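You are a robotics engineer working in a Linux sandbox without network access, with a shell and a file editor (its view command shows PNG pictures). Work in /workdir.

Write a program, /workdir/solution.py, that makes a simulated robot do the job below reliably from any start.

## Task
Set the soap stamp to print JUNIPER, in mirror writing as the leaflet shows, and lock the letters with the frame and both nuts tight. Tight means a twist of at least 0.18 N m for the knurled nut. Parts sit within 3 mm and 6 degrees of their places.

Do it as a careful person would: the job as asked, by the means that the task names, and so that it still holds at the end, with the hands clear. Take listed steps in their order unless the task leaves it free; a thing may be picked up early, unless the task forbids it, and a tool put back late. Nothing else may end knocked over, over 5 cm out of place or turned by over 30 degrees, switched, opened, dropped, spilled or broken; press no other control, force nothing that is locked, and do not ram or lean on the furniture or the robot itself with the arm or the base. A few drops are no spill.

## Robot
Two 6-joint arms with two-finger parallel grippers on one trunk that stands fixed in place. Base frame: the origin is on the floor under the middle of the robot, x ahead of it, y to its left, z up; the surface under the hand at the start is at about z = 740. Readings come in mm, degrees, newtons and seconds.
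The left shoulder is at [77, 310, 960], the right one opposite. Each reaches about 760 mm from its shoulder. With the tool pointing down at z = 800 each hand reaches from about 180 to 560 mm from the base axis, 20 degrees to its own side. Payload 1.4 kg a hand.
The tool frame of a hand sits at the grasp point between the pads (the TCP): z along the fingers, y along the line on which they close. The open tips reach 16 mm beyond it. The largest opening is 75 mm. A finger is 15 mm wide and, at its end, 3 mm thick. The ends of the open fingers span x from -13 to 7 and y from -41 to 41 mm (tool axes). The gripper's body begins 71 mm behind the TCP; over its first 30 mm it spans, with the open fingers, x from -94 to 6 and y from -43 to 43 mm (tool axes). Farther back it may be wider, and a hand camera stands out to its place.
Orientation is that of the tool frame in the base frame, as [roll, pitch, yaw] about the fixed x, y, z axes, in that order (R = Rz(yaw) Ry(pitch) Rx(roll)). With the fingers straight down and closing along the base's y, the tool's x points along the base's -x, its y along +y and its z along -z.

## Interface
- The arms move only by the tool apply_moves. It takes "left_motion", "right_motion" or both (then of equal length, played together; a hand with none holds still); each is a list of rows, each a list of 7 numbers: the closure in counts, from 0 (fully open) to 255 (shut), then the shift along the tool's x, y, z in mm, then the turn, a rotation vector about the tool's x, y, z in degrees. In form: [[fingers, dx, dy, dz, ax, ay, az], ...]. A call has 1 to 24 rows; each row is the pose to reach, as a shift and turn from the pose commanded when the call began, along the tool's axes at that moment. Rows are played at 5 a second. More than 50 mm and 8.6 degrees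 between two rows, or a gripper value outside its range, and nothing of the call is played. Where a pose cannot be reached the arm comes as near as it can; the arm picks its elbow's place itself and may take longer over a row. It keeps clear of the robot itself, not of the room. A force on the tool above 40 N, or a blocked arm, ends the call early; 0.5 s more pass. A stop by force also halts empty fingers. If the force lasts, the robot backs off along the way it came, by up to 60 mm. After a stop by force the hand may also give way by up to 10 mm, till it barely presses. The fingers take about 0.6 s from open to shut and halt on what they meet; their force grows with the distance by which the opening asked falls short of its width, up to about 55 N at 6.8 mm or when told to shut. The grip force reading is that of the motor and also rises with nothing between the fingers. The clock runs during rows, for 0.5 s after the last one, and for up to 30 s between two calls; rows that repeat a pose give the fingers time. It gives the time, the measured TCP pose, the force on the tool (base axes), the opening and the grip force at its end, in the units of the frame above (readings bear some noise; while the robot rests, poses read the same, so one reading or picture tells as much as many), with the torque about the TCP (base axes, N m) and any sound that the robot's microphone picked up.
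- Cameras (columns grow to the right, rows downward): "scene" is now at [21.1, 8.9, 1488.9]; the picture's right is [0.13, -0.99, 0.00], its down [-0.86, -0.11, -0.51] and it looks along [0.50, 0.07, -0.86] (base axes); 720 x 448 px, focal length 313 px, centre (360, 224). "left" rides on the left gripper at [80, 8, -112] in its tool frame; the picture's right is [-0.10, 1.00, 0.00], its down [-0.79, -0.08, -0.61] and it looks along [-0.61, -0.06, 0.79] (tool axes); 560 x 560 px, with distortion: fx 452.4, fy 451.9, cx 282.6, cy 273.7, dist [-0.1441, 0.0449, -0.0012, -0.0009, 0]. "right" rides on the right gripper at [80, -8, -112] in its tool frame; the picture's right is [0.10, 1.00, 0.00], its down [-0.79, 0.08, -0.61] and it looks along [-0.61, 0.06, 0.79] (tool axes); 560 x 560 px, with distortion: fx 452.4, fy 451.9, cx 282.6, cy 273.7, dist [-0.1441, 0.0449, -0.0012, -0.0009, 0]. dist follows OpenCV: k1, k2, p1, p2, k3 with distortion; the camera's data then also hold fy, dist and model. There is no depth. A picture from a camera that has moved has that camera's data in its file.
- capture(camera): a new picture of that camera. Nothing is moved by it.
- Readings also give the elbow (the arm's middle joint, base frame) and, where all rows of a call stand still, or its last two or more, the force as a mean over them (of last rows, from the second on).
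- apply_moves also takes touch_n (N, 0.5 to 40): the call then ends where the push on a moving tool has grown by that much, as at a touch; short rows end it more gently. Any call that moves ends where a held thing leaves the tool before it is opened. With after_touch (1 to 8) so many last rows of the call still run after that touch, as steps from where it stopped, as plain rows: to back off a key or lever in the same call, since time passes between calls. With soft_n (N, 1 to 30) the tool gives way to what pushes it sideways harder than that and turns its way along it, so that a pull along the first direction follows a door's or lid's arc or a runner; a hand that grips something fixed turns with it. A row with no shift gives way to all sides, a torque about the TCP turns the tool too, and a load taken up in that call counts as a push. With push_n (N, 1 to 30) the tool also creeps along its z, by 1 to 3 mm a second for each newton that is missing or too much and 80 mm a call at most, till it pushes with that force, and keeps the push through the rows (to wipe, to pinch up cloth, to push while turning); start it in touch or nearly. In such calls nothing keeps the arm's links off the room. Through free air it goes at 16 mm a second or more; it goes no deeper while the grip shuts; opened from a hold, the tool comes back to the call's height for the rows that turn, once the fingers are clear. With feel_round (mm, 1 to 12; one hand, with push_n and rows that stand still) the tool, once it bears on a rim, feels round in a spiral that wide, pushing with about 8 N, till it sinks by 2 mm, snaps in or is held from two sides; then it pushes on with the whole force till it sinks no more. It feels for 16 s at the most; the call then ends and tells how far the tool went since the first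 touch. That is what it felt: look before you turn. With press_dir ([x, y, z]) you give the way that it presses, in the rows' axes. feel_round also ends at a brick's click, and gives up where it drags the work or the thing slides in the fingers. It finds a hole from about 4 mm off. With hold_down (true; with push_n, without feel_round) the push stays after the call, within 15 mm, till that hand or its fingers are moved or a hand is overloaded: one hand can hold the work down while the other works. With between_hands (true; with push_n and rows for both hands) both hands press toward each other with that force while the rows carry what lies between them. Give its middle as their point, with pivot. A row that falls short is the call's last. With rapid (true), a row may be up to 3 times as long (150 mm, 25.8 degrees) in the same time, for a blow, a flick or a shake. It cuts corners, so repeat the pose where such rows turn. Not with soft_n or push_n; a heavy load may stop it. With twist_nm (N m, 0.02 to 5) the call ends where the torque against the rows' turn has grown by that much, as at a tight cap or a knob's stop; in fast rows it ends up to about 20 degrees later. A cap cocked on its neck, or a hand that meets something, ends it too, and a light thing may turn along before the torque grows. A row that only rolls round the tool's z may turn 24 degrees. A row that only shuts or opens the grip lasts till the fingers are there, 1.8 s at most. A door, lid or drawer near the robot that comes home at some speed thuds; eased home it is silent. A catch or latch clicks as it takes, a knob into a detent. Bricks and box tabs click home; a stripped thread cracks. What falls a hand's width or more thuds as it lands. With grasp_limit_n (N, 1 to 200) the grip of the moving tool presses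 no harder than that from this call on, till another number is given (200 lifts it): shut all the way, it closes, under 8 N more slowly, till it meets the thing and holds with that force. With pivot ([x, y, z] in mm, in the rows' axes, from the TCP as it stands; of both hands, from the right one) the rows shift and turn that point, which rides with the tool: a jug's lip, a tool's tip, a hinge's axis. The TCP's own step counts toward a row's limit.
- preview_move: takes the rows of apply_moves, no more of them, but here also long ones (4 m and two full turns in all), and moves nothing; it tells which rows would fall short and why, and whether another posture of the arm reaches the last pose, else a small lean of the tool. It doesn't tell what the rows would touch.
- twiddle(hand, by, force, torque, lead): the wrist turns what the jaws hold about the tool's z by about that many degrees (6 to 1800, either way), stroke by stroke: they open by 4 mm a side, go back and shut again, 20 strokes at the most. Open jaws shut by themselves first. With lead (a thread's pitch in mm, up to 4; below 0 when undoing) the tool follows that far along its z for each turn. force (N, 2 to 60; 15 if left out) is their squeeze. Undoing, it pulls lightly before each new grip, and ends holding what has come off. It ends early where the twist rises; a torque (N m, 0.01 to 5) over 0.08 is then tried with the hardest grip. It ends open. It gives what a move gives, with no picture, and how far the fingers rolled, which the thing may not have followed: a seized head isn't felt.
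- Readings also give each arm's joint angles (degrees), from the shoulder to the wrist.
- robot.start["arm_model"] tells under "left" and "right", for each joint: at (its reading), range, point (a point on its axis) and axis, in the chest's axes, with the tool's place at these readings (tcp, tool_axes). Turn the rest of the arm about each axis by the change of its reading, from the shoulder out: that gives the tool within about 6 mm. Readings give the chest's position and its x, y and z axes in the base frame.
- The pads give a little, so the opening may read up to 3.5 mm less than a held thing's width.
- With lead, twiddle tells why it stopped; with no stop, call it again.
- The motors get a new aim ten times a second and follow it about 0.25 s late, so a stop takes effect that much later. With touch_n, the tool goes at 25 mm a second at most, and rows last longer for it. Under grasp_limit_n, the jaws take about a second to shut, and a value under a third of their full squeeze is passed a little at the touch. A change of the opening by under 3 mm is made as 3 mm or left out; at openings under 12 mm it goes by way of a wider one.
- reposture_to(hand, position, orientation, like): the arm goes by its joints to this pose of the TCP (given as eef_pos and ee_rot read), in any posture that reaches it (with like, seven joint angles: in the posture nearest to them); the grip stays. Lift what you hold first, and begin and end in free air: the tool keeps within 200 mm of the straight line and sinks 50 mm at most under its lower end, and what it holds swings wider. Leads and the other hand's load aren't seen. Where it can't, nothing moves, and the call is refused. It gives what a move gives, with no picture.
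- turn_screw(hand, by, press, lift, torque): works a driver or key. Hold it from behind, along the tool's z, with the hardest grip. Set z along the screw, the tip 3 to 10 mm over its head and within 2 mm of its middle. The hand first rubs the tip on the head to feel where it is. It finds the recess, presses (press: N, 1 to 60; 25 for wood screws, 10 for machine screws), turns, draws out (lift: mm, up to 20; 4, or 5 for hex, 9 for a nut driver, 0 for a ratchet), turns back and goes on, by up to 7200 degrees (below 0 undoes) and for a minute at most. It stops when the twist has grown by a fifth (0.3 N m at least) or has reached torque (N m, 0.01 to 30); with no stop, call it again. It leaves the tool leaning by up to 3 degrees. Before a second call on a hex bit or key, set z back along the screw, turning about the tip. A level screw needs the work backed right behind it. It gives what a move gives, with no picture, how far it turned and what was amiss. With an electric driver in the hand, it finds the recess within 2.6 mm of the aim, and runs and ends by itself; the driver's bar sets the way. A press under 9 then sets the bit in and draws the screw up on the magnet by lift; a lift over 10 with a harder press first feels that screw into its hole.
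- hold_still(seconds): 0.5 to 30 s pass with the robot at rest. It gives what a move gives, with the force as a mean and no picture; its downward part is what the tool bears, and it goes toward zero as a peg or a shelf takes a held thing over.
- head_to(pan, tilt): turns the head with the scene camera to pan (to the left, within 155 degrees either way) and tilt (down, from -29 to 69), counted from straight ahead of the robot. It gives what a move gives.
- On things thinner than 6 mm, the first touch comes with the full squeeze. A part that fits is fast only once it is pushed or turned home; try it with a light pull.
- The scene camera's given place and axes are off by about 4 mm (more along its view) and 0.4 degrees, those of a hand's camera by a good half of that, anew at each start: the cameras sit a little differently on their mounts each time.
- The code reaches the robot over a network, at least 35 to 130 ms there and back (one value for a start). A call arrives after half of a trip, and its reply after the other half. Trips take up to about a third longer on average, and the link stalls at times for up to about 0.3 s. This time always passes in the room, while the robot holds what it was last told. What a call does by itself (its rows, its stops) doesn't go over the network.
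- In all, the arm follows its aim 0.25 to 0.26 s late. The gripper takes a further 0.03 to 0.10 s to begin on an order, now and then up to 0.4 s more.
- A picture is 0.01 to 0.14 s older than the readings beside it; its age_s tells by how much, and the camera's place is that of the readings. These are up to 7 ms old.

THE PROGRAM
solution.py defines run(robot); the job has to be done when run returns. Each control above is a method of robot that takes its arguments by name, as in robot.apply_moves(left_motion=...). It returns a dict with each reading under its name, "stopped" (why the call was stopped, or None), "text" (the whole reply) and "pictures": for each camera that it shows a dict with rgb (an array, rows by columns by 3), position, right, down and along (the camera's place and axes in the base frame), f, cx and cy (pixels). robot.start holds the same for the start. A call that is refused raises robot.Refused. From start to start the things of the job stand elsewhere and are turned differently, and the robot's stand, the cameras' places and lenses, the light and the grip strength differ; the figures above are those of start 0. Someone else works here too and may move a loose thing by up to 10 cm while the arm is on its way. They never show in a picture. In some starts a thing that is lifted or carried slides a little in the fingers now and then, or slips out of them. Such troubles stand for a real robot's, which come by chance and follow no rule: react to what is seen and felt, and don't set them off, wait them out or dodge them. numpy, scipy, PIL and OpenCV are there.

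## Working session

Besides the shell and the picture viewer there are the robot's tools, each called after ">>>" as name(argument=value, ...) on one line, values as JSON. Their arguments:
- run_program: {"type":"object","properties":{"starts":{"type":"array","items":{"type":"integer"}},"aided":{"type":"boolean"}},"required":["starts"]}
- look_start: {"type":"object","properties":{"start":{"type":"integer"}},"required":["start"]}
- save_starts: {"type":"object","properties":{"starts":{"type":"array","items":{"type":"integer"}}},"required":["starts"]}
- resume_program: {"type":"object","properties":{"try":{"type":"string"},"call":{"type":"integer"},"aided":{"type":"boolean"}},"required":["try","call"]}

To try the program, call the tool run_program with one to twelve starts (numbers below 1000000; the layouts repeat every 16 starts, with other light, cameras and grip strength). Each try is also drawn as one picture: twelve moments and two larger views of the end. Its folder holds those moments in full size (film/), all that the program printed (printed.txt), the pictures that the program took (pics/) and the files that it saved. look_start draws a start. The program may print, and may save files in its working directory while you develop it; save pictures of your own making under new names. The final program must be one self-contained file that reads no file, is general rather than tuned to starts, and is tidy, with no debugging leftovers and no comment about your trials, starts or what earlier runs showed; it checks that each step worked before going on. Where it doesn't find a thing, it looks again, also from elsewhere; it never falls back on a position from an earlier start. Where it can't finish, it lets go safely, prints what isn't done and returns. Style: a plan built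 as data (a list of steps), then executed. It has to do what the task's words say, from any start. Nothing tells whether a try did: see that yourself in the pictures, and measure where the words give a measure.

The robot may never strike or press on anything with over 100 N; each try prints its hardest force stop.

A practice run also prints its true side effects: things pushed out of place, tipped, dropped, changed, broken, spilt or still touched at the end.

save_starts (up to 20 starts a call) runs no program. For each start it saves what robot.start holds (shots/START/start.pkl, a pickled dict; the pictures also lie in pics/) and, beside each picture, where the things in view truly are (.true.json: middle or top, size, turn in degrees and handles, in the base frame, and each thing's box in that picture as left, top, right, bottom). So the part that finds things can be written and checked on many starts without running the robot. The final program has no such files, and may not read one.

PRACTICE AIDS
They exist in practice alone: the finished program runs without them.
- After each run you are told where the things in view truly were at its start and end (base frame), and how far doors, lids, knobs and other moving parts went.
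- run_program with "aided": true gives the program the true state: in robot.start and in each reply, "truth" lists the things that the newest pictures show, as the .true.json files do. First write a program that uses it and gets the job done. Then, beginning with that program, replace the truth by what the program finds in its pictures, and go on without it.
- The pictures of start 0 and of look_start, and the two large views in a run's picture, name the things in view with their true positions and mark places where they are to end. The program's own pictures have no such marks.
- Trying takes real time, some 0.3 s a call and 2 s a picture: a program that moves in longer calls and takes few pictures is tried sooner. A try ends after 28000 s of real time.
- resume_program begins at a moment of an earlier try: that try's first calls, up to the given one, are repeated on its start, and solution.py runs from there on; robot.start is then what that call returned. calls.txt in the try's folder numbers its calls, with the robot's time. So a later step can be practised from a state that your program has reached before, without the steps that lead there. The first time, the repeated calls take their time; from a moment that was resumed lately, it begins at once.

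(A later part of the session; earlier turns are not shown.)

>>> run_program(starts=[6,27,8], aided=true)

```text
start 6: the program ran to its end; ended at 147 s after 109 calls; force stops 0; side effects: none; picture: runs/015_start6/film.png
truly, at the start (base frame, mm): type holder middle [528.0, 140.0, 760.0], turned -90.0 degrees; letter j type block middle [367.0, 267.0, 760.0], turned -180.0 degrees; letter u type block middle [337.0, 43.0, 752.0], turned 2.0 degrees; letter n type block middle [451.0, 328.0, 760.0], turned 103.0 degrees; letter i type block middle [337.0, 121.0, 752.0], turned 180.0 degrees; letter p type block middle [411.0, 343.0, 756.0], turned 162.0 degrees; letter e type block middle [383.0, -12.0, 760.0], turned 39.0 degrees; letter r type block middle [477.0, 123.0, 752.0], turned 21.0 degrees; locking frame middle [436.0, 140.0, 759.0], turned -90.0 degrees; knurled nut middle [451.0, 275.0, 758.0], turned -31.0 degrees; knurled nut middle [351.0, 180.0, 758.0], turned 55.0 degrees; letter a type block middle [369.0, 222.0, 760.0], turned -90.0 degrees; letter l type block middle [369.0, 99.0, 760.0], turned -90.0 degrees; type board middle [405.0, 140.0, 747.0], turned -90.0 degrees; face cloth middle [461.0, 490.0, 760.0], its own corners [[548.0, 525.0, 772.0], [472.0, 450.0, 742.0], [536.0, 447.0, 747.0], [345.0, 587.0, 750.0]], 28% lying open; gift tray middle [515.0, -220.0, 754.0], turned -90.0 degrees
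truly, at the end (base frame, mm): type holder middle [528.0, 140.0, 760.0], turned -90.0 degrees; letter j type block middle [367.0, 267.0, 760.0], turned -180.0 degrees; letter u type block middle [337.0, 43.0, 752.0], turned 2.0 degrees; letter n type block middle [451.0, 328.0, 760.0], turned 103.0 degrees; letter i type block middle [337.0, 121.0, 752.0], turned 180.0 degrees; letter p type block middle [411.0, 343.0, 756.0], turned 162.0 degrees; letter e type block middle [383.0, -12.0, 760.0], turned 39.0 degrees; letter r type block middle [477.0, 123.0, 752.0], turned 21.0 degrees; locking frame middle [436.0, 140.0, 759.0], turned -90.0 degrees; knurled nut middle [451.0, 275.0, 758.0], turned -31.0 degrees; knurled nut middle [351.0, 180.0, 758.0], turned 55.0 degrees; letter a type block middle [369.0, 222.0, 760.0], turned -90.0 degrees; type board middle [405.0, 140.0, 747.0], turned -90.0 degrees; letter l type block middle [369.0, 99.0, 760.0], turned -90.0 degrees; leaflet middle [678.0, 140.0, 873.0], turned -90.0 degrees; new lavender soap bar middle [323.0, -664.0, 770.0], turned -1.0 degrees

start 27: the program crashed; ended at 15 s after 11 calls; force stops 0; side effects: none; picture: runs/015_start27/film.png
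truly, at the start (base frame, mm): type holder middle [476.0, 213.0, 760.0], turned -89.0 degrees; letter j type block middle [307.0, 342.0, 760.0], turned -33.0 degrees; letter u type block middle [282.0, 132.0, 752.0], turned 179.0 degrees; letter n type block middle [281.0, 298.0, 752.0], turned 60.0 degrees; letter i type block middle [319.0, 26.0, 760.0], turned -90.0 degrees; letter p type block middle [280.0, 206.0, 752.0], turned -67.0 degrees; letter e type block middle [284.0, 245.0, 752.0], turned 176.0 degrees; letter r type block middle [365.0, 314.0, 760.0], turned -167.0 degrees; locking frame middle [386.0, 190.0, 759.0], turned -90.0 degrees; knurled nut middle [426.0, 381.0, 750.0], turned 91.0 degrees; knurled nut middle [383.0, 50.0, 758.0], turned 90.0 degrees; letter a type block middle [319.0, 272.0, 760.0], turned -90.0 degrees; letter l type block middle [319.0, 149.0, 760.0], turned -90.0 degrees; type board middle [355.0, 190.0, 747.0], turned -90.0 degrees; gift tray middle [465.0, -170.0, 754.0], turned -90.0 degrees; face cloth middle [411.0, 540.0, 760.0], its own corners [[498.0, 575.0, 772.0], [422.0, 500.0, 742.0], [486.0, 497.0, 747.0], [294.0, 637.0, 750.0]], 28% lying open
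truly, at the end (base frame, mm): type holder middle [476.0, 213.0, 760.0], turned -89.0 degrees; letter j type block middle [307.0, 342.0, 760.0], turned -33.0 degrees; letter u type block middle [282.0, 132.0, 752.0], turned 179.0 degrees; letter n type block middle [281.0, 298.0, 752.0], turned 60.0 degrees; letter i type block middle [319.0, 26.0, 760.0], turned -90.0 degrees; letter p type block middle [280.0, 206.0, 752.0], turned -67.0 degrees; letter e type block middle [284.0, 245.0, 752.0], turned 176.0 degrees; letter r type block middle [365.0, 314.0, 760.0], turned -167.0 degrees; locking frame middle [386.0, 190.0, 759.0], turned -90.0 degrees; knurled nut middle [426.0, 381.0, 750.0], turned 91.0 degrees; knurled nut middle [383.0, 50.0, 758.0], turned 90.0 degrees; letter a type block middle [319.0, 272.0, 760.0], turned -90.0 degrees; type board middle [355.0, 190.0, 747.0], turned -90.0 degrees; letter l type block middle [319.0, 149.0, 760.0], turned -90.0 degrees; new lavender soap bar middle [273.0, -614.0, 770.0], turned -1.0 degrees; new lavender soap bar middle [270.0, -671.0, 770.0], turned 1.0 degrees
Traceback (most recent call last):
  File "solution.py", line 1541, in run
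    if k<6: job.look_at(act(w.board,WORK_AREA),np.where((abs(WORK_AREA[:, :2] - (0, 30)) < (200, 110)).all(1), 1, .2),300,['left'])
            ~~~~~~~~~~~^^^^^^^^^^^^^^^^^^^^^^^^^^^^^^^^^^^^^^^^^^^^^^^^^^^^^^^^^^^^^^^^^^^^^^^^^^^^^^^^^^^^^^^^^^^^^^^^^^^^^^^^^^^^
  File "solution.py", line 1455, in look_at
    self.go(self.arms[side], q)
    ~~~~~~~^^^^^^^^^^^^^^^^^^^^
  File "solution.py", line 1392, in go
    arm.follow(self.planner.way(arm, q, load))
               ~~~~~~~~~~~~~~~~^^^^^^^^^^^^^^
  File "solution.py", line 1356, in way
    raise Setback('there is no clear way')
<run_path>.Setback: there is no clear way

start 8: the program ran to its end; ended at 142 s after 110 calls; force stops 0; side effects: none; picture: runs/015_start8/film.png
truly, at the start (base frame, mm): type holder middle [463.0, 41.0, 760.0], turned -88.0 degrees; letter j type block middle [280.0, 226.0, 746.0], turned -60.0 degrees; letter u type block middle [345.0, -99.0, 760.0], turned -175.0 degrees; letter n type block middle [382.0, 241.0, 752.0], turned 124.0 degrees; letter i type block middle [302.0, -105.0, 760.0], turned 84.0 degrees; letter p type block middle [316.0, 133.0, 760.0], turned -103.0 degrees; letter e type block middle [322.0, 55.0, 760.0], turned 119.0 degrees; letter r type block middle [428.0, 220.0, 752.0], turned 54.0 degrees; locking frame middle [374.0, 21.0, 759.0], turned -89.0 degrees; knurled nut middle [369.0, 161.0, 758.0], turned 91.0 degrees; knurled nut middle [387.0, -119.0, 758.0], turned 87.0 degrees; letter a type block middle [306.0, 102.0, 760.0], turned -89.0 degrees; type board middle [343.0, 20.0, 747.0], turned -89.0 degrees; letter l type block middle [308.0, -21.0, 760.0], turned -89.0 degrees; face cloth middle [411.0, 390.0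, 760.0], its own corners [[498.0, 425.0, 772.0], [422.0, 350.0, 742.0], [486.0, 347.0, 747.0], [295.0, 487.0, 750.0]], 28% lying open; gift tray middle [465.0, -320.0, 754.0], turned -90.0 degrees
truly, at the end (base frame, mm): type holder middle [463.0, 41.0, 760.0], turned -88.0 degrees; letter j type block middle [280.0, 226.0, 746.0], turned -60.0 degrees; letter u type block middle [345.0, -99.0, 760.0], turned -175.0 degrees; letter n type block middle [382.0, 241.0, 752.0], turned 124.0 degrees; letter i type block middle [302.0, -105.0, 760.0], turned 84.0 degrees; letter p type block middle [316.0, 133.0, 760.0], turned -103.0 degrees; letter e type block middle [322.0, 55.0, 760.0], turned 119.0 degrees; letter r type block middle [428.0, 220.0, 752.0], turned 54.0 degrees; locking frame middle [374.0, 21.0, 759.0], turned -89.0 degrees; knurled nut middle [369.0, 161.0, 758.0], turned 91.0 degrees; knurled nut middle [387.0, -119.0, 758.0], turned 87.0 degrees; leaflet middle [628.0, 28.0, 873.0], turned -91.0 degrees; letter a type block middle [306.0, 102.0, 760.0], turned -89.0 degrees; type board middle [343.0, 20.0, 747.0], turned -89.0 degrees; letter l type block middle [308.0, -21.0, 760.0], turned -89.0 degrees; slatted soap dish middle [562.0, 343.0, 749.0], turned -90.0 degrees
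```

```bash
cd /workdir; cat runs/015_start6/log.txt | sed 's/  */ /g' | cut -c1-230 | head -16
```

```text
[7 8s] [-12.81 15.43 111.1 43.41 60.46 -28.08] [-0.02 -0. 0.03 -0.01 -0. -0.02] [0.47 0.53 0.6 0.94]
[11 17s] [ 41. -0.67 122.92 38. 104.54 38.52] [ 0.01 -0.01 0.03 -0.02 0. 0.01] [0.65 0.71 0.71 0.76]
[15 21s] [ 56.91 36.03 80.57 66.32 118.27 52.12] [ 0.01 0.02 -0.03 0.02 -0. 0.01] [0.62 0.5 0.7 0.92]
[19 26s] [ 40.25 23.27 95.29 65.93 107.74 -4.02] [ 0. 0.03 -0.04 0.01 -0. 0. ] [0.67 0.4 0.63 0.72]
[23 31s] [ 3.98 34.21 77.62 72.22 67.38 1.71] [ 0. -0.07 0.09 -0.12 0. 0. ] [0.7 0.58 0.69 0.92]
[28 39s] [ 19.44 35.97 71.17 75.24 92.05 -71.28] [0. 0. 0. 0. 0. 0.] [0.72 0.54 0.69 0.83]
[32 44s] [ 41.65 44.65 87.21 47.31 122.25 -94.88] [ 0. 0.01 0.01 -0.02 0. 0. ] [0.66 0.36 0.65 0.91]
[36 48s] [ 31.8 26.21 117.55 12.82 103.1 -103.9 ] [-0.01 0. 0.05 -0.06 -0. -0. ] [0.72 0.27 0.64 0.88]
[39 53s] [ 7.58 31.69 100.43 34.76 58.74 -107.1 ] [ 0.01 0. -0. -0.01 0. 0.02] [0.74 0.47 0.78 0.82]
[43 62s] [12.79 42.76 76.78 61.54 82.67 79.24] [ 0.02 0.03 -0.07 0.06 0. -0.09] [0.72 0.31 0.62 0.94]
[46 66s] [ 14.93 17.03 123.93 14.65 73.62 103.35] [ 0. 0.01 0.01 -0.02 0. 0. ] [0.62 0.37 0.65 0.89]
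[49 71s] [-1.38 37.01 86.3 54.01 67.13 19.75] [ 0. 0.01 -0.05 0.03 0. 0. ] [0.51 0.32 0.65 0.97]
[52 77s] [ 13.54 30.41 93.63 50.3 79.54 -54.69] [ 0. 0.01 0.01 -0.02 0. 0. ] [0.71 0.49 0.62 0.88]
[55 82s] [ 33.89 41.22 82.33 53.16 106.9 -102.82] [ 0.03 0.03 -0.08 0.06 0. 0.03] [0.64 0.48 0.84 0.89]
[58 86s] [ 31.61 23.49 118. 15.23 102.91 -104.17] [-0. 0.07 -0.09 0.12 0.02 0.02] [0.68 0.3 0.64 0.9 ]
[61 89s] [ 32.83 22.32 117.26 14.04 101.72 -105.49] [0. 0. 0. 0. 0. 0.] [0.72 0.28 0.62 0.91]
```

```bash
cd /workdir && cat build.sh && wc -l src/* dev/*.py && cat src/10_geometry.py src/20_shapes.py
```

```text
#!/bin/bash
# build.sh [out] [extra files]
cd /workdir; out=${1:-solution.py}; shift
python3 - "$out" "$@" <<'P'
import sys,glob
parts=[open(f).read().strip('\n') for f in sorted(glob.glob('/workdir/src/[0-9]*.py'))+sys.argv[2:]]
open(sys.argv[1],'w').write('\n\n\n'.join(parts)+'\n')
P
   140 src/10_geometry.py
   257 src/20_shapes.py
   254 src/30_vision.py
   127 src/40_calibration.py
   281 src/50_world.py
    98 src/60_motion.py
   198 src/70_planning.py
   131 src/75_lookout.py
    35 dev/base0.py
    73 dev/base1.py
    66 dev/calib.py
   109 dev/collect1.py
    14 dev/data.py
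    27 dev/dbg.py
    10 dev/ed.py
    39 dev/err.py
    49 dev/err2.py
    27 dev/glyph0.py
    25 dev/lay.py
    10 dev/m.py
    12 dev/mont.py
     8 dev/r_det.py
  1500 dev/sol.py
    21 dev/t_close.py
    34 dev/t_det.py
    49 dev/t_fing.py
    32 dev/t_plan.py
    42 dev/t_vis.py
   139 dev/vis0.py
    37 dev/x1.py
    25 dev/x2.py
    62 dev/x3.py
    14 dev/x4.py
    22 dev/x_prec.py
  3967 total
"""Sets the soap stamp to JUNIPER and locks it with the frame and both nuts.

Lengths are in mm and angles in degrees. A pose is a 4 x 4 matrix, in the base frame unless its name says otherwise.
"""
import contextlib
import functools
import itertools
import math
from dataclasses import dataclass, field

import cv2
import numpy as np
from numpy.lib.stride_tricks import sliding_window_view
from numpy.linalg import inv, norm
from scipy import sparse
from scipy.optimize import linear_sum_assignment
from scipy.spatial.transform import Rotation

WORD = 'JUNIPER'
TABLE_Z = 740.0


# ---------------------------------------------------------------------------------------------------- geometry

def pose(rotation=np.eye(3), place=(0, 0, 0)):
    rotation, place = np.asarray(rotation, float), np.asarray(place, float)
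    T = np.zeros(np.broadcast_shapes(rotation.shape[:-2], place.shape[:-1]) + (4, 4))
    T[..., :3, :3], T[..., :3, 3], T[..., 3, 3] = rotation, place, 1
    return T


def shift(x=0.0, y=0.0, z=0.0):
    return pose(place=np.stack(np.broadcast_arrays(x, y, z), -1))


def turn(axis, degrees):
    i, j = {'x': (1, 2), 'y': (2, 0), 'z': (0, 1)}[axis]
    angle = np.radians(degrees)
    T = np.zeros(np.shape(angle) + (4, 4)) + np.eye(4)
    T[..., i, i] = T[..., j, j] = np.cos(angle)
    T[..., j, i] = np.sin(angle)
    T[..., i, j] = -T[..., j, i]
    return T


def twist(x):
    """The pose with shift x[:3] and rotation vector x[3:]."""
    return pose(cv2.Rodrigues(np.radians(np.asarray(x[3:], float)))[0], x[:3])


def untwist(T):
    return np.r_[T[:3, 3], Rotation.from_matrix(T[:3, :3]).as_rotvec(degrees=True)]


def origin(T):
    return T[..., :3, 3]


def act(T, points):
    """One point or rows of points, carried by one pose or by each of a stack of poses."""
    points = np.asarray(points, float)
    if points.ndim == 1:
        return T[..., :3, :3] @ points + origin(T)
    return points @ np.swapaxes(T[..., :3, :3], -1, -2) + origin(T)[..., None, :]


def about(point, T):
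    return shift(*point) @ T @ shift(*-np.asarray(point, float))


def unit(v):
    return v / (norm(v, axis=-1, keepdims=True) + 1e-12)


def tilt_of(T):
    return np.degrees(np.arccos(np.clip(T[..., 2, 2], -1, 1)))


def swing(a, b):
    """The least rotation that takes direction a to direction b."""
    return pose(Rotation.align_vectors([b], [a])[0].as_matrix())


def pairs(first, second):
    """Every product of a pose of the first stack with one of the second."""
    return (np.reshape(first, (-1, 1, 4, 4)) @ np.reshape(second, (1, -1, 4, 4))).reshape(-1, 4, 4)


def grid(*axes):
    return np.stack(np.meshgrid(*axes, indexing='ij'), -1).reshape(-1, len(axes)).astype(float)


# -------------------------------------------------------------------------------------------------- kinematics

SIDES = {'left': 1, 'right': -1}
JOINT_LOW = np.array([-148., -88, 26, -88, 2, -118])
JOINT_HIGH = np.array([173., 118, 150, 88, 178, 118])
UPPER_ARM, FOREARM, ELBOW_BEND = 264.0, math.hypot(245, 60), math.degrees(math.atan2(60, 245))
SHOULDER_OFFSET, WRIST_LINK, WRIST_TO_TOOL = 20.0, 74.0, np.array([44, 0, 166.3])
DOWN = turn('y', 180)
CAMERA_MOUNT = {'left': twist([79.5, 8, -112.1, -28.44, -31.35, 91.78]),
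                'right': twist([79.5, -8, -112.3, -30.55, -27.69, 81.11])}


def shoulder(side):
    return np.array([60., 300 * SIDES[side], 960])


def tool_pose(side, q, stretch=(0, 0)):
    s = SIDES[side]
    upper, fore, wrist = np.radians([q[1], q[1] + q[2] - ELBOW_BEND, q[1] + q[2] + q[3]])
    lengths, angles = np.array([UPPER_ARM + stretch[0], FOREARM + stretch[1], WRIST_LINK]), [upper, fore, wrist]
    return (shift(*shoulder(side)) @ turn('z', -s * q[0])
            @ shift(SHOULDER_OFFSET + lengths @ np.sin(angles), 0, lengths @ np.cos(angles))
            @ turn('y', q[1] + q[2] + q[3] - 180) @ turn('x', s * (q[4] - 90)) @ turn('z', s * q[5])
            @ DOWN @ shift(*WRIST_TO_TOOL))


def jacobian(side, q, point):
    """How a point that rides with the tool shifts and turns for each degree of each joint."""
    moves = [tool_pose(side, q + step) @ inv(tool_pose(side, q)) for step in np.eye(6) * .01]
    return 100 * np.transpose([np.r_[act(move, point) - point, untwist(move)[3:]] for move in moves])


def joint_angles(side, T):
    """The six joint angles for one tool pose or a stack of them; NaN where it is too far."""
    s = SIDES[side]
    wrist = act(T, -WRIST_TO_TOOL) - shoulder(side)
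    heading = np.arctan2(wrist[..., 1], wrist[..., 0])
    M = turn('z', -np.degrees(heading)) @ T @ DOWN
    pitch = np.arctan2(M[..., 0, 2], M[..., 2, 2])
    out = np.hypot(wrist[..., 0], wrist[..., 1]) - SHOULDER_OFFSET + WRIST_LINK * np.sin(pitch)
    up = wrist[..., 2] + WRIST_LINK * np.cos(pitch)
    cosine = (out ** 2 + up ** 2 - UPPER_ARM ** 2 - FOREARM ** 2) / (2 * UPPER_ARM * FOREARM)
    elbow = np.arccos(np.where(abs(cosine) <= 1, cosine, np.nan))
    lift = np.arctan2(out, up) - np.arctan2(FOREARM * np.sin(elbow), UPPER_ARM + FOREARM * np.cos(elbow))
    elbow = elbow + math.radians(ELBOW_BEND)
    return np.degrees(np.stack([-s * heading, lift, elbow, pitch + np.pi - lift - elbow,
                                np.pi / 2 - s * np.arcsin(np.clip(M[..., 1, 2], -1, 1)),
                                s * np.arctan2(M[..., 1, 0], M[..., 1, 1])], -1))
# ------------------------------------------------------------------------------------------------------ shapes

class Shape:
    """A rigid part made of boxes and upright posts, with the edges and colours that a camera sees of it."""

    def __init__(self, spacing, middle):
        self.spacing, self.middle = spacing, np.array([0., 0, middle])
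        self.boxes, self.posts = [], []
        self.edges = np.zeros((0, 6))
        self.paints = {}

    def line(self, a, b):
        a, b = np.array(a, float), np.array(b, float)
        count = max(1, round(norm(b - a) / self.spacing))
        points = a + np.outer((np.arange(count) + .75) / (count + .5), b - a)
        self.edges = np.vstack([self.edges, np.c_[points, np.tile((b - a) / count, (count, 1))]])

    def loop(self, corners):
        for a, b in zip(corners, corners[1:] + corners[:1]):
            self.line(a, b)

    def rectangle(self, x, y0, y1, z):
        self.loop([(-x, y0, z), (x, y0, z), (x, y1, z), (-x, y1, z)])

    def cage(self, x, y, z0, z1):
        for z in (z0, z1):
            self.rectangle(x, -y, y, z)
        for a, b in grid([-x, x], [-y, y]):
            self.line((a, b, z0), (a, b, z1))

    def ring(self, x, z, radius):
        count = max(10, round(2 * np.pi * radius / self.spacing))
        spokes = turn('z', np.arange(count) * 360 / count)
        along = spokes[:, :3, 1] * 2 * np.pi * radius / count
        self.edges = np.vstack([self.edges, np.c_[act(spokes, (radius, 0, z)) + (x, 0, 0), along]])

    def box(self, x0, x1, y0, y1, z0, z1):
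        self.boxes.append((np.array([x0, y0, z0], np.float32), np.array([x1, y1, z1], np.float32)))
        return self

    def walls(self, x, y, inner_x, inner_y, z0, z1):
        self.box(-x, -inner_x, -y, y, z0, z1).box(inner_x, x, -y, y, z0, z1)
        self.box(-x, x, -y, -inner_y, z0, z1).box(-x, x, inner_y, y, z0, z1)

    def paint(self, colour, points, area):
        """Spots of a colour on one face; area is that face's outward normal times its size."""
        spots = np.c_[points, np.tile(np.divide(area, len(points)), (len(points), 1))]
        self.paints[colour] = np.vstack([self.paints.get(colour, np.zeros((0, 6))), spots])

    @functools.cache
    def corners(self):
        spokes = turn('z', np.arange(0, 360, 22.5))[:, :3, 0]
        return np.vstack([grid(*zip(low, high)) for low, high in self.boxes]
                         + [spokes * r + (x, 0, z) for x, z0, z1, r in self.posts for z in (z0, z1)])

    def distance(self, points):
        """Signed distance from the surface."""
        over = [abs(points - (low + high) / 2) - (high - low) / 2 for low, high in self.boxes]
        over += [np.stack([np.hypot(points[..., 0] - x, points[..., 1]) - r,
                           abs(points[..., 2] - (z0 + z1) / 2) - (z1 - z0) / 2], -1) for x, z0, z1, r in self.posts]
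        return np.min([norm(np.maximum(o, 0), axis=-1) + np.minimum(o.max(-1), 0) for o in over], 0)

    def hides(self, points, eyes):
        """Whether the part stands between each eye and each point."""
        points = np.moveaxis(points.astype(np.float32), -1, 0)
        rays = [e[:, None] - p + 1e-4 for e, p in zip(eyes.astype(np.float32).T, points)]
        skin = .12

        def slab(axis, low, high):
            a, b = (low + skin - points[axis]) / rays[axis], (high - skin - points[axis]) / rays[axis]
            return np.minimum(a, b), np.maximum(a, b)

        def tube(x, radius):
            square = rays[0] ** 2 + rays[1] ** 2
            mid = -((points[0] - x) * rays[0] + points[1] * rays[1]) / square
            half = mid ** 2 - ((points[0] - x) ** 2 + points[1] ** 2 - (radius - skin) ** 2) / square
            return mid - np.sqrt(np.maximum(half, 0)), mid + np.sqrt(np.maximum(half, 0))

        def crossed(spans):
            enter, leave = 0, 1
            for a, b in spans:
                enter, leave = np.maximum(enter, a), np.minimum(leave, b)
            return enter < leave

        hidden = np.zeros(rays[0].shape, bool)
        for low, high in self.boxes:
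            hidden |= crossed(slab(k, low[k], high[k]) for k in range(3))
        for x, z0, z1, radius in self.posts:
            hidden |= crossed([slab(2, z0, z1), tube(x, radius)])
        return hidden

    def outline(self, eyes):
        """Edge pieces (middle, extent) seen from each eye, with the index of that eye."""
        pieces = [np.broadcast_to(self.edges, (len(eyes),) + self.edges.shape)]
        for x, z0, z1, radius in self.posts:
            count = max(3, round((z1 - z0) / self.spacing))
            toward = np.arctan2(eyes[:, 1], eyes[:, 0] - x)
            aside = np.arccos(np.minimum(1, radius / np.hypot(eyes[:, 0] - x, eyes[:, 1])))
            for sign, part in grid([-1, 1], (np.arange(count) + .75) / (count + .5)):
                piece = np.tile([x, 0, z0 + part * (z1 - z0), 0, 0, (z1 - z0) / count], (len(eyes), 1))
                piece[:, :2] += radius * np.c_[np.cos(toward + sign * aside), np.sin(toward + sign * aside)]
                pieces.append(piece[:, None])
        pieces = np.concatenate(pieces, 1)
        which, index = np.nonzero(~self.hides(pieces[..., :3], eyes))
        return pieces[which, index], which


BOARD_HALF, BOARD_TOP, RAIL_TOP = np.array([190., 60]), 8.0, 15.0
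HOLDER_TOP, POCKET_FLOOR, POCKET_HALF = 19.0, 14.0, np.array([43.6, 12.6])
STUD_X, STUD_TOP, LETTER_PITCH = 68.0, 41.0, 12.3
FRAME_THICKNESS, NUT_RADIUS, NUT_HEIGHT = 8.0, 12.7, 20.0


def board_shape():
    shape, (x, y) = Shape(6, BOARD_TOP), BOARD_HALF
    shape.box(-x, x, -y, y, 0, BOARD_TOP).cage(x, y, 0, BOARD_TOP)
    for rail in (-55, 55):
        shape.box(rail - 4, rail + 4, 7, 55, 0, RAIL_TOP)
    shape.paint('wood', grid(np.linspace(2 - x, x - 2, 20), np.linspace(2 - y, y - 2, 6), [BOARD_TOP]), (0, 0, 4000))
    shape.paint('bare', np.r_[grid(np.linspace(-x, x, 24), [-y - 5, y + 5], [4]),
                              grid([-x - 5, x + 5], np.linspace(-y, y, 8), [4])], (0, 0, 4000))
    return shape


def holder_shape():
    shape = Shape(4, HOLDER_TOP)
    shape.box(-85, 85, -28, 28, 0, POCKET_FLOOR).walls(85, 28, *POCKET_HALF, 0, HOLDER_TOP)
    shape.cage(85, 28.1, 0, HOLDER_TOP)
    shape.edges = shape.edges[(abs(shape.edges[:, :3] - (0, -28, HOLDER_TOP)) > (40, 1, 1)).any(1)]
    shape.rectangle(40, -28.4, -22, HOLDER_TOP + .4)
    shape.line((-40, -28.4, 11), (40, -28.4, 11))
    shape.cage(*POCKET_HALF, POCKET_FLOOR, HOLDER_TOP)
    shape.posts += [(x, HOLDER_TOP, STUD_TOP, 2.6) for x in (-STUD_X, STUD_X)]
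    shape.paint('red', grid(np.linspace(-38, 38, 20), [-25], [HOLDER_TOP + .4]), (0, 0, 2000))
    return shape


def frame_shape():
    shape = Shape(4, FRAME_THICKNESS / 2)
    shape.walls(82, 18, 44.2, 10.3, 0, FRAME_THICKNESS)
    shape.cage(82, 18, 0, FRAME_THICKNESS)
    shape.cage(44.2, 10.3, 0, FRAME_THICKNESS)
    for x in (-STUD_X, STUD_X):
        shape.ring(x, FRAME_THICKNESS, 3.7)
    shape.paint('blue', grid(np.linspace(-79, 79, 20), [-14, 14], [FRAME_THICKNESS]), (0, 0, 3000))
    return shape


def letter_shape():
    shape = Shape(3, 12.5)
    shape.box(-6, 6, -12, 12, 0, 5.7).box(-6, 6, -9, 9, 0, 21.7).box(-4, 4, -6.8, 6.8, 21, 25)
    profile = [(-12, 0), (12, 0), (12, 5.7), (9, 5.7), (9, 21.7), (-9, 21.7), (-9, 5.7), (-12, 5.7)]
    for y, z in profile:
        shape.line((-5.9, y, z), (5.9, y, z))
    for s in (-1, 1):
        shape.loop([(s * 5.9, y, z) for y, z in profile])
        shape.paint('brass', grid([s * 6], [-6, 0, 6], [8.5, 14, 19]), (s * 288, 0, 0))
        shape.paint('brass', grid([s * 6], [-9, -3, 3, 9], [3]), (s * 140, 0, 0))
        shape.paint('brass', grid([-4, 4], [s * 9], [8.5, 14, 19]), (0, s * 192, 0))
        shape.paint('brass', grid([-3, 3], [s * 12], [3]), (0, s * 70, 0))
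        shape.paint('brass', grid([-3, 3], [s * 10.5], [5.7]), (0, 0, 36))
    shape.paint('brass', grid([-3, 3], [-9, -3, 3, 9], [0]), (0, 0, -288))
    shape.paint('brass', grid([-4.5, 4.5], [-7.5, -2.5, 2.5, 7.5], [21.7]), (0, 0, 216))
    shape.paint('plain', grid([-3, 0, 3], [-8, -4, 0, 4, 8], [0]), (0, 0, -400))
    shape.paint('ink', grid([-3.2, 0, 3.2], [-6, -3, 0, 3, 6], [25]), (0, 0, 400))
    for s in (-1, 1):
        shape.paint('plain', grid([s * 6], [-6, -2, 2, 6], [4, 8, 12, 16]), (s * 400, 0, 0))
        shape.paint('ink', grid([s * 4], [-5, -2.5, 0, 2.5, 5], [23.7]), (s * 150, 0, 0))
        shape.paint('ink', grid([-3, 0, 3], [s * 6.8], [23.7]), (0, s * 100, 0))
    return shape


def nut_shape():
    shape = Shape(2.2, 12)
    shape.posts += [(0, 8.3, NUT_HEIGHT, NUT_RADIUS), (0, 0, 8.3, 6.4)]
    for z, radius in [(NUT_HEIGHT, NUT_RADIUS), (8.3, NUT_RADIUS), (8.3, 6.4), (0, 6.4), (0, 3.25), (NUT_HEIGHT, 3.25)]:
        shape.ring(0, z, radius)
    spokes = turn('z', np.arange(0, 360, 30))[:, :3, 0]
    for z, rim, s in [(NUT_HEIGHT, NUT_HEIGHT, 1), (0, 8.3, -1)]:
        shape.paint('ink', spokes[::2] * 1.8 + (0, 0, z), (0, 0, s * 150))
        shape.paint('grey', spokes * 9.5 + (0, 0, rim), (0, 0, s * 450))
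    for spoke in spokes:
        shape.paint('grey', spoke * NUT_RADIUS + grid([0], [0], [11, 17]), spoke * 15)
    for spoke in turn('z', np.arange(0, 360, 10))[:, :3, 0]:
        shape.paint('ribs', spoke * NUT_RADIUS + grid([0], [0], [12.5, 16]), spoke * 36)
    return shape


BOARD, HOLDER, FRAME, LETTER, NUT = board_shape(), holder_shape(), frame_shape(), letter_shape(), nut_shape()

STROKES = {
    'J': [[(.75, 1), (.75, -.75), (.3, -1.05), (-.5, -1.05), (-.95, -.72), (-.95, -.35)]],
    'U': [[(-1, 1), (-1, -.72), (-.45, -1.05), (.45, -1.05), (1, -.72), (1, 1)]],
    'N': [[(-1, -1), (-1, 1), (1, -1), (1, 1)]],
    'I': [[(0, -1), (0, 1)], [(-.6, 1), (.6, 1)], [(-.6, -1), (.6, -1)]],
    'P': [[(-1, -1), (-1, 1), (.4, 1), (1, .7), (1, .15), (.4, -.12), (-1, -.12)]],
    'E': [[(1, 1), (-1, 1), (-1, -1), (1, -1)], [(-1, 0), (.55, 0)]],
    'R': [[(-1, -1), (-1, 1), (.4, 1), (1, .72), (1, .3), (.4, 0), (-1, 0)], [(0, 0), (1.1, -1)]],
    'A': [[(-1.1, -1), (0, 1), (1.1, -1)], [(-.65, -.3), (.65, -.3)]],
    'L': [[(-1, 1), (-1, -1), (1, -1)]],
}
ALPHABET = list(STROKES)


def ink_points(char):
    """Points that fill a block's raised mirror letter and the readable label on its front."""
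    def traced(strokes, size):
        nib = turn('z', np.arange(0, 360, 60))[:, :2, 0] * .5
        lines = [np.linspace(a, b, int(norm(b - a) / .4) + 2) for stroke in strokes
                 for a, b in itertools.pairwise(np.multiply(stroke, size))]
        return np.unique((np.vstack(lines)[:, None] + nib).reshape(-1, 2) // .3, axis=0) * .3 + .15

    top = traced(STROKES[char], (-3.4, 6.1))
    label = traced(STROKES[char][:1 if char == 'I' else None], (2.7, 3.8))
    return np.vstack([np.insert(top, 2, z, axis=1) for z in np.linspace(22, 25, 5)]
                     + [np.insert(label + (0, 14.8), 1, -9, axis=1)])


INK = [ink_points(char) for char in ALPHABET]
BLANK_LETTER = Shape(3, 12.5)
BLANK_LETTER.boxes = LETTER.boxes[:2]

# Room that is kept free: the robot's plate and pedestals, what stands beside the board, and the leaflet behind it.
ROBOT = Shape(0, 0).box(-200, 168, -470, 470, 700, 878).box(-20, 140, 220, 380, 800, 1060)
ROBOT.box(-20, 140, -380, -220, 800, 1060)
SIDELINES = Shape(0, 0).box(245, 500, -60, 300, 0, 30).box(-500, -280, -80, 350, 0, 46).box(-500, -240, 170, 350, 0, 30)
LEAFLET, LEAFLET_ON_BOARD = Shape(0, 0).box(-230, 230, 0, 200, -20, 340), shift(y=170) @ turn('x', -36)

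# Sections through a finger along the tool's z: (z, least x, greatest x, thickness).
FINGER = [(16, -5.5, 6, 3), (-11, -29, 6, 7.7), (-42, -56, 6, 24), (-58, -94, 6, 28)]
FINGER_OUTLINE = [(-24, .45, -4.6), (-5.4, .2, 15.7), (6, .2, 15.7), (6, 3, 15.7), (6, 7.7, -11), (6, 10.8, -18.7)]
PINCH = np.array([-.5, 0, 10.5])


def finger_sections(width, side):
    return [[(x0, side * width / 2, z), (x1, side * width / 2, z), (x1, side * (width / 2 + thickness), z),
             (x0, side * (width / 2 + thickness), z)] for z, x0, x1, thickness in FINGER]


@functools.cache
def hand_points(*widths):
    """Points on the edges of the fingers at these openings, and of the gripper's body, wrist and camera."""
    shape = Shape(9, 0)
    for x, z, half_x, half_y, height in [(-44, -80, 54, max(widths) / 2 + 35, 24), (-44, -215, 38, 38, 135),
                                         (88, -140, 21, 28, 36)]:
        cage = Shape(9, 0)
        cage.cage(half_x, half_y, z, z + height)
        shape.edges = np.vstack([shape.edges, cage.edges + (x, 0, 0, 0, 0, 0)])
    shape.line((80, 0, -112), (45, 0, -50))
    for width, side in itertools.product(widths, (-1, 1)):
        sections = finger_sections(width, side)
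        for shape.spacing, (upper, lower) in zip((9, 6, 2.5), itertools.pairwise(sections[::-1])):
            for a, b in zip(upper, lower):
                shape.line(a, b)
        shape.loop(sections[0])
        shape.edges = np.vstack([shape.edges, np.pad(sections[0], [(0, 0), (0, 3)])])
    return shape.edges[:, :3]
```

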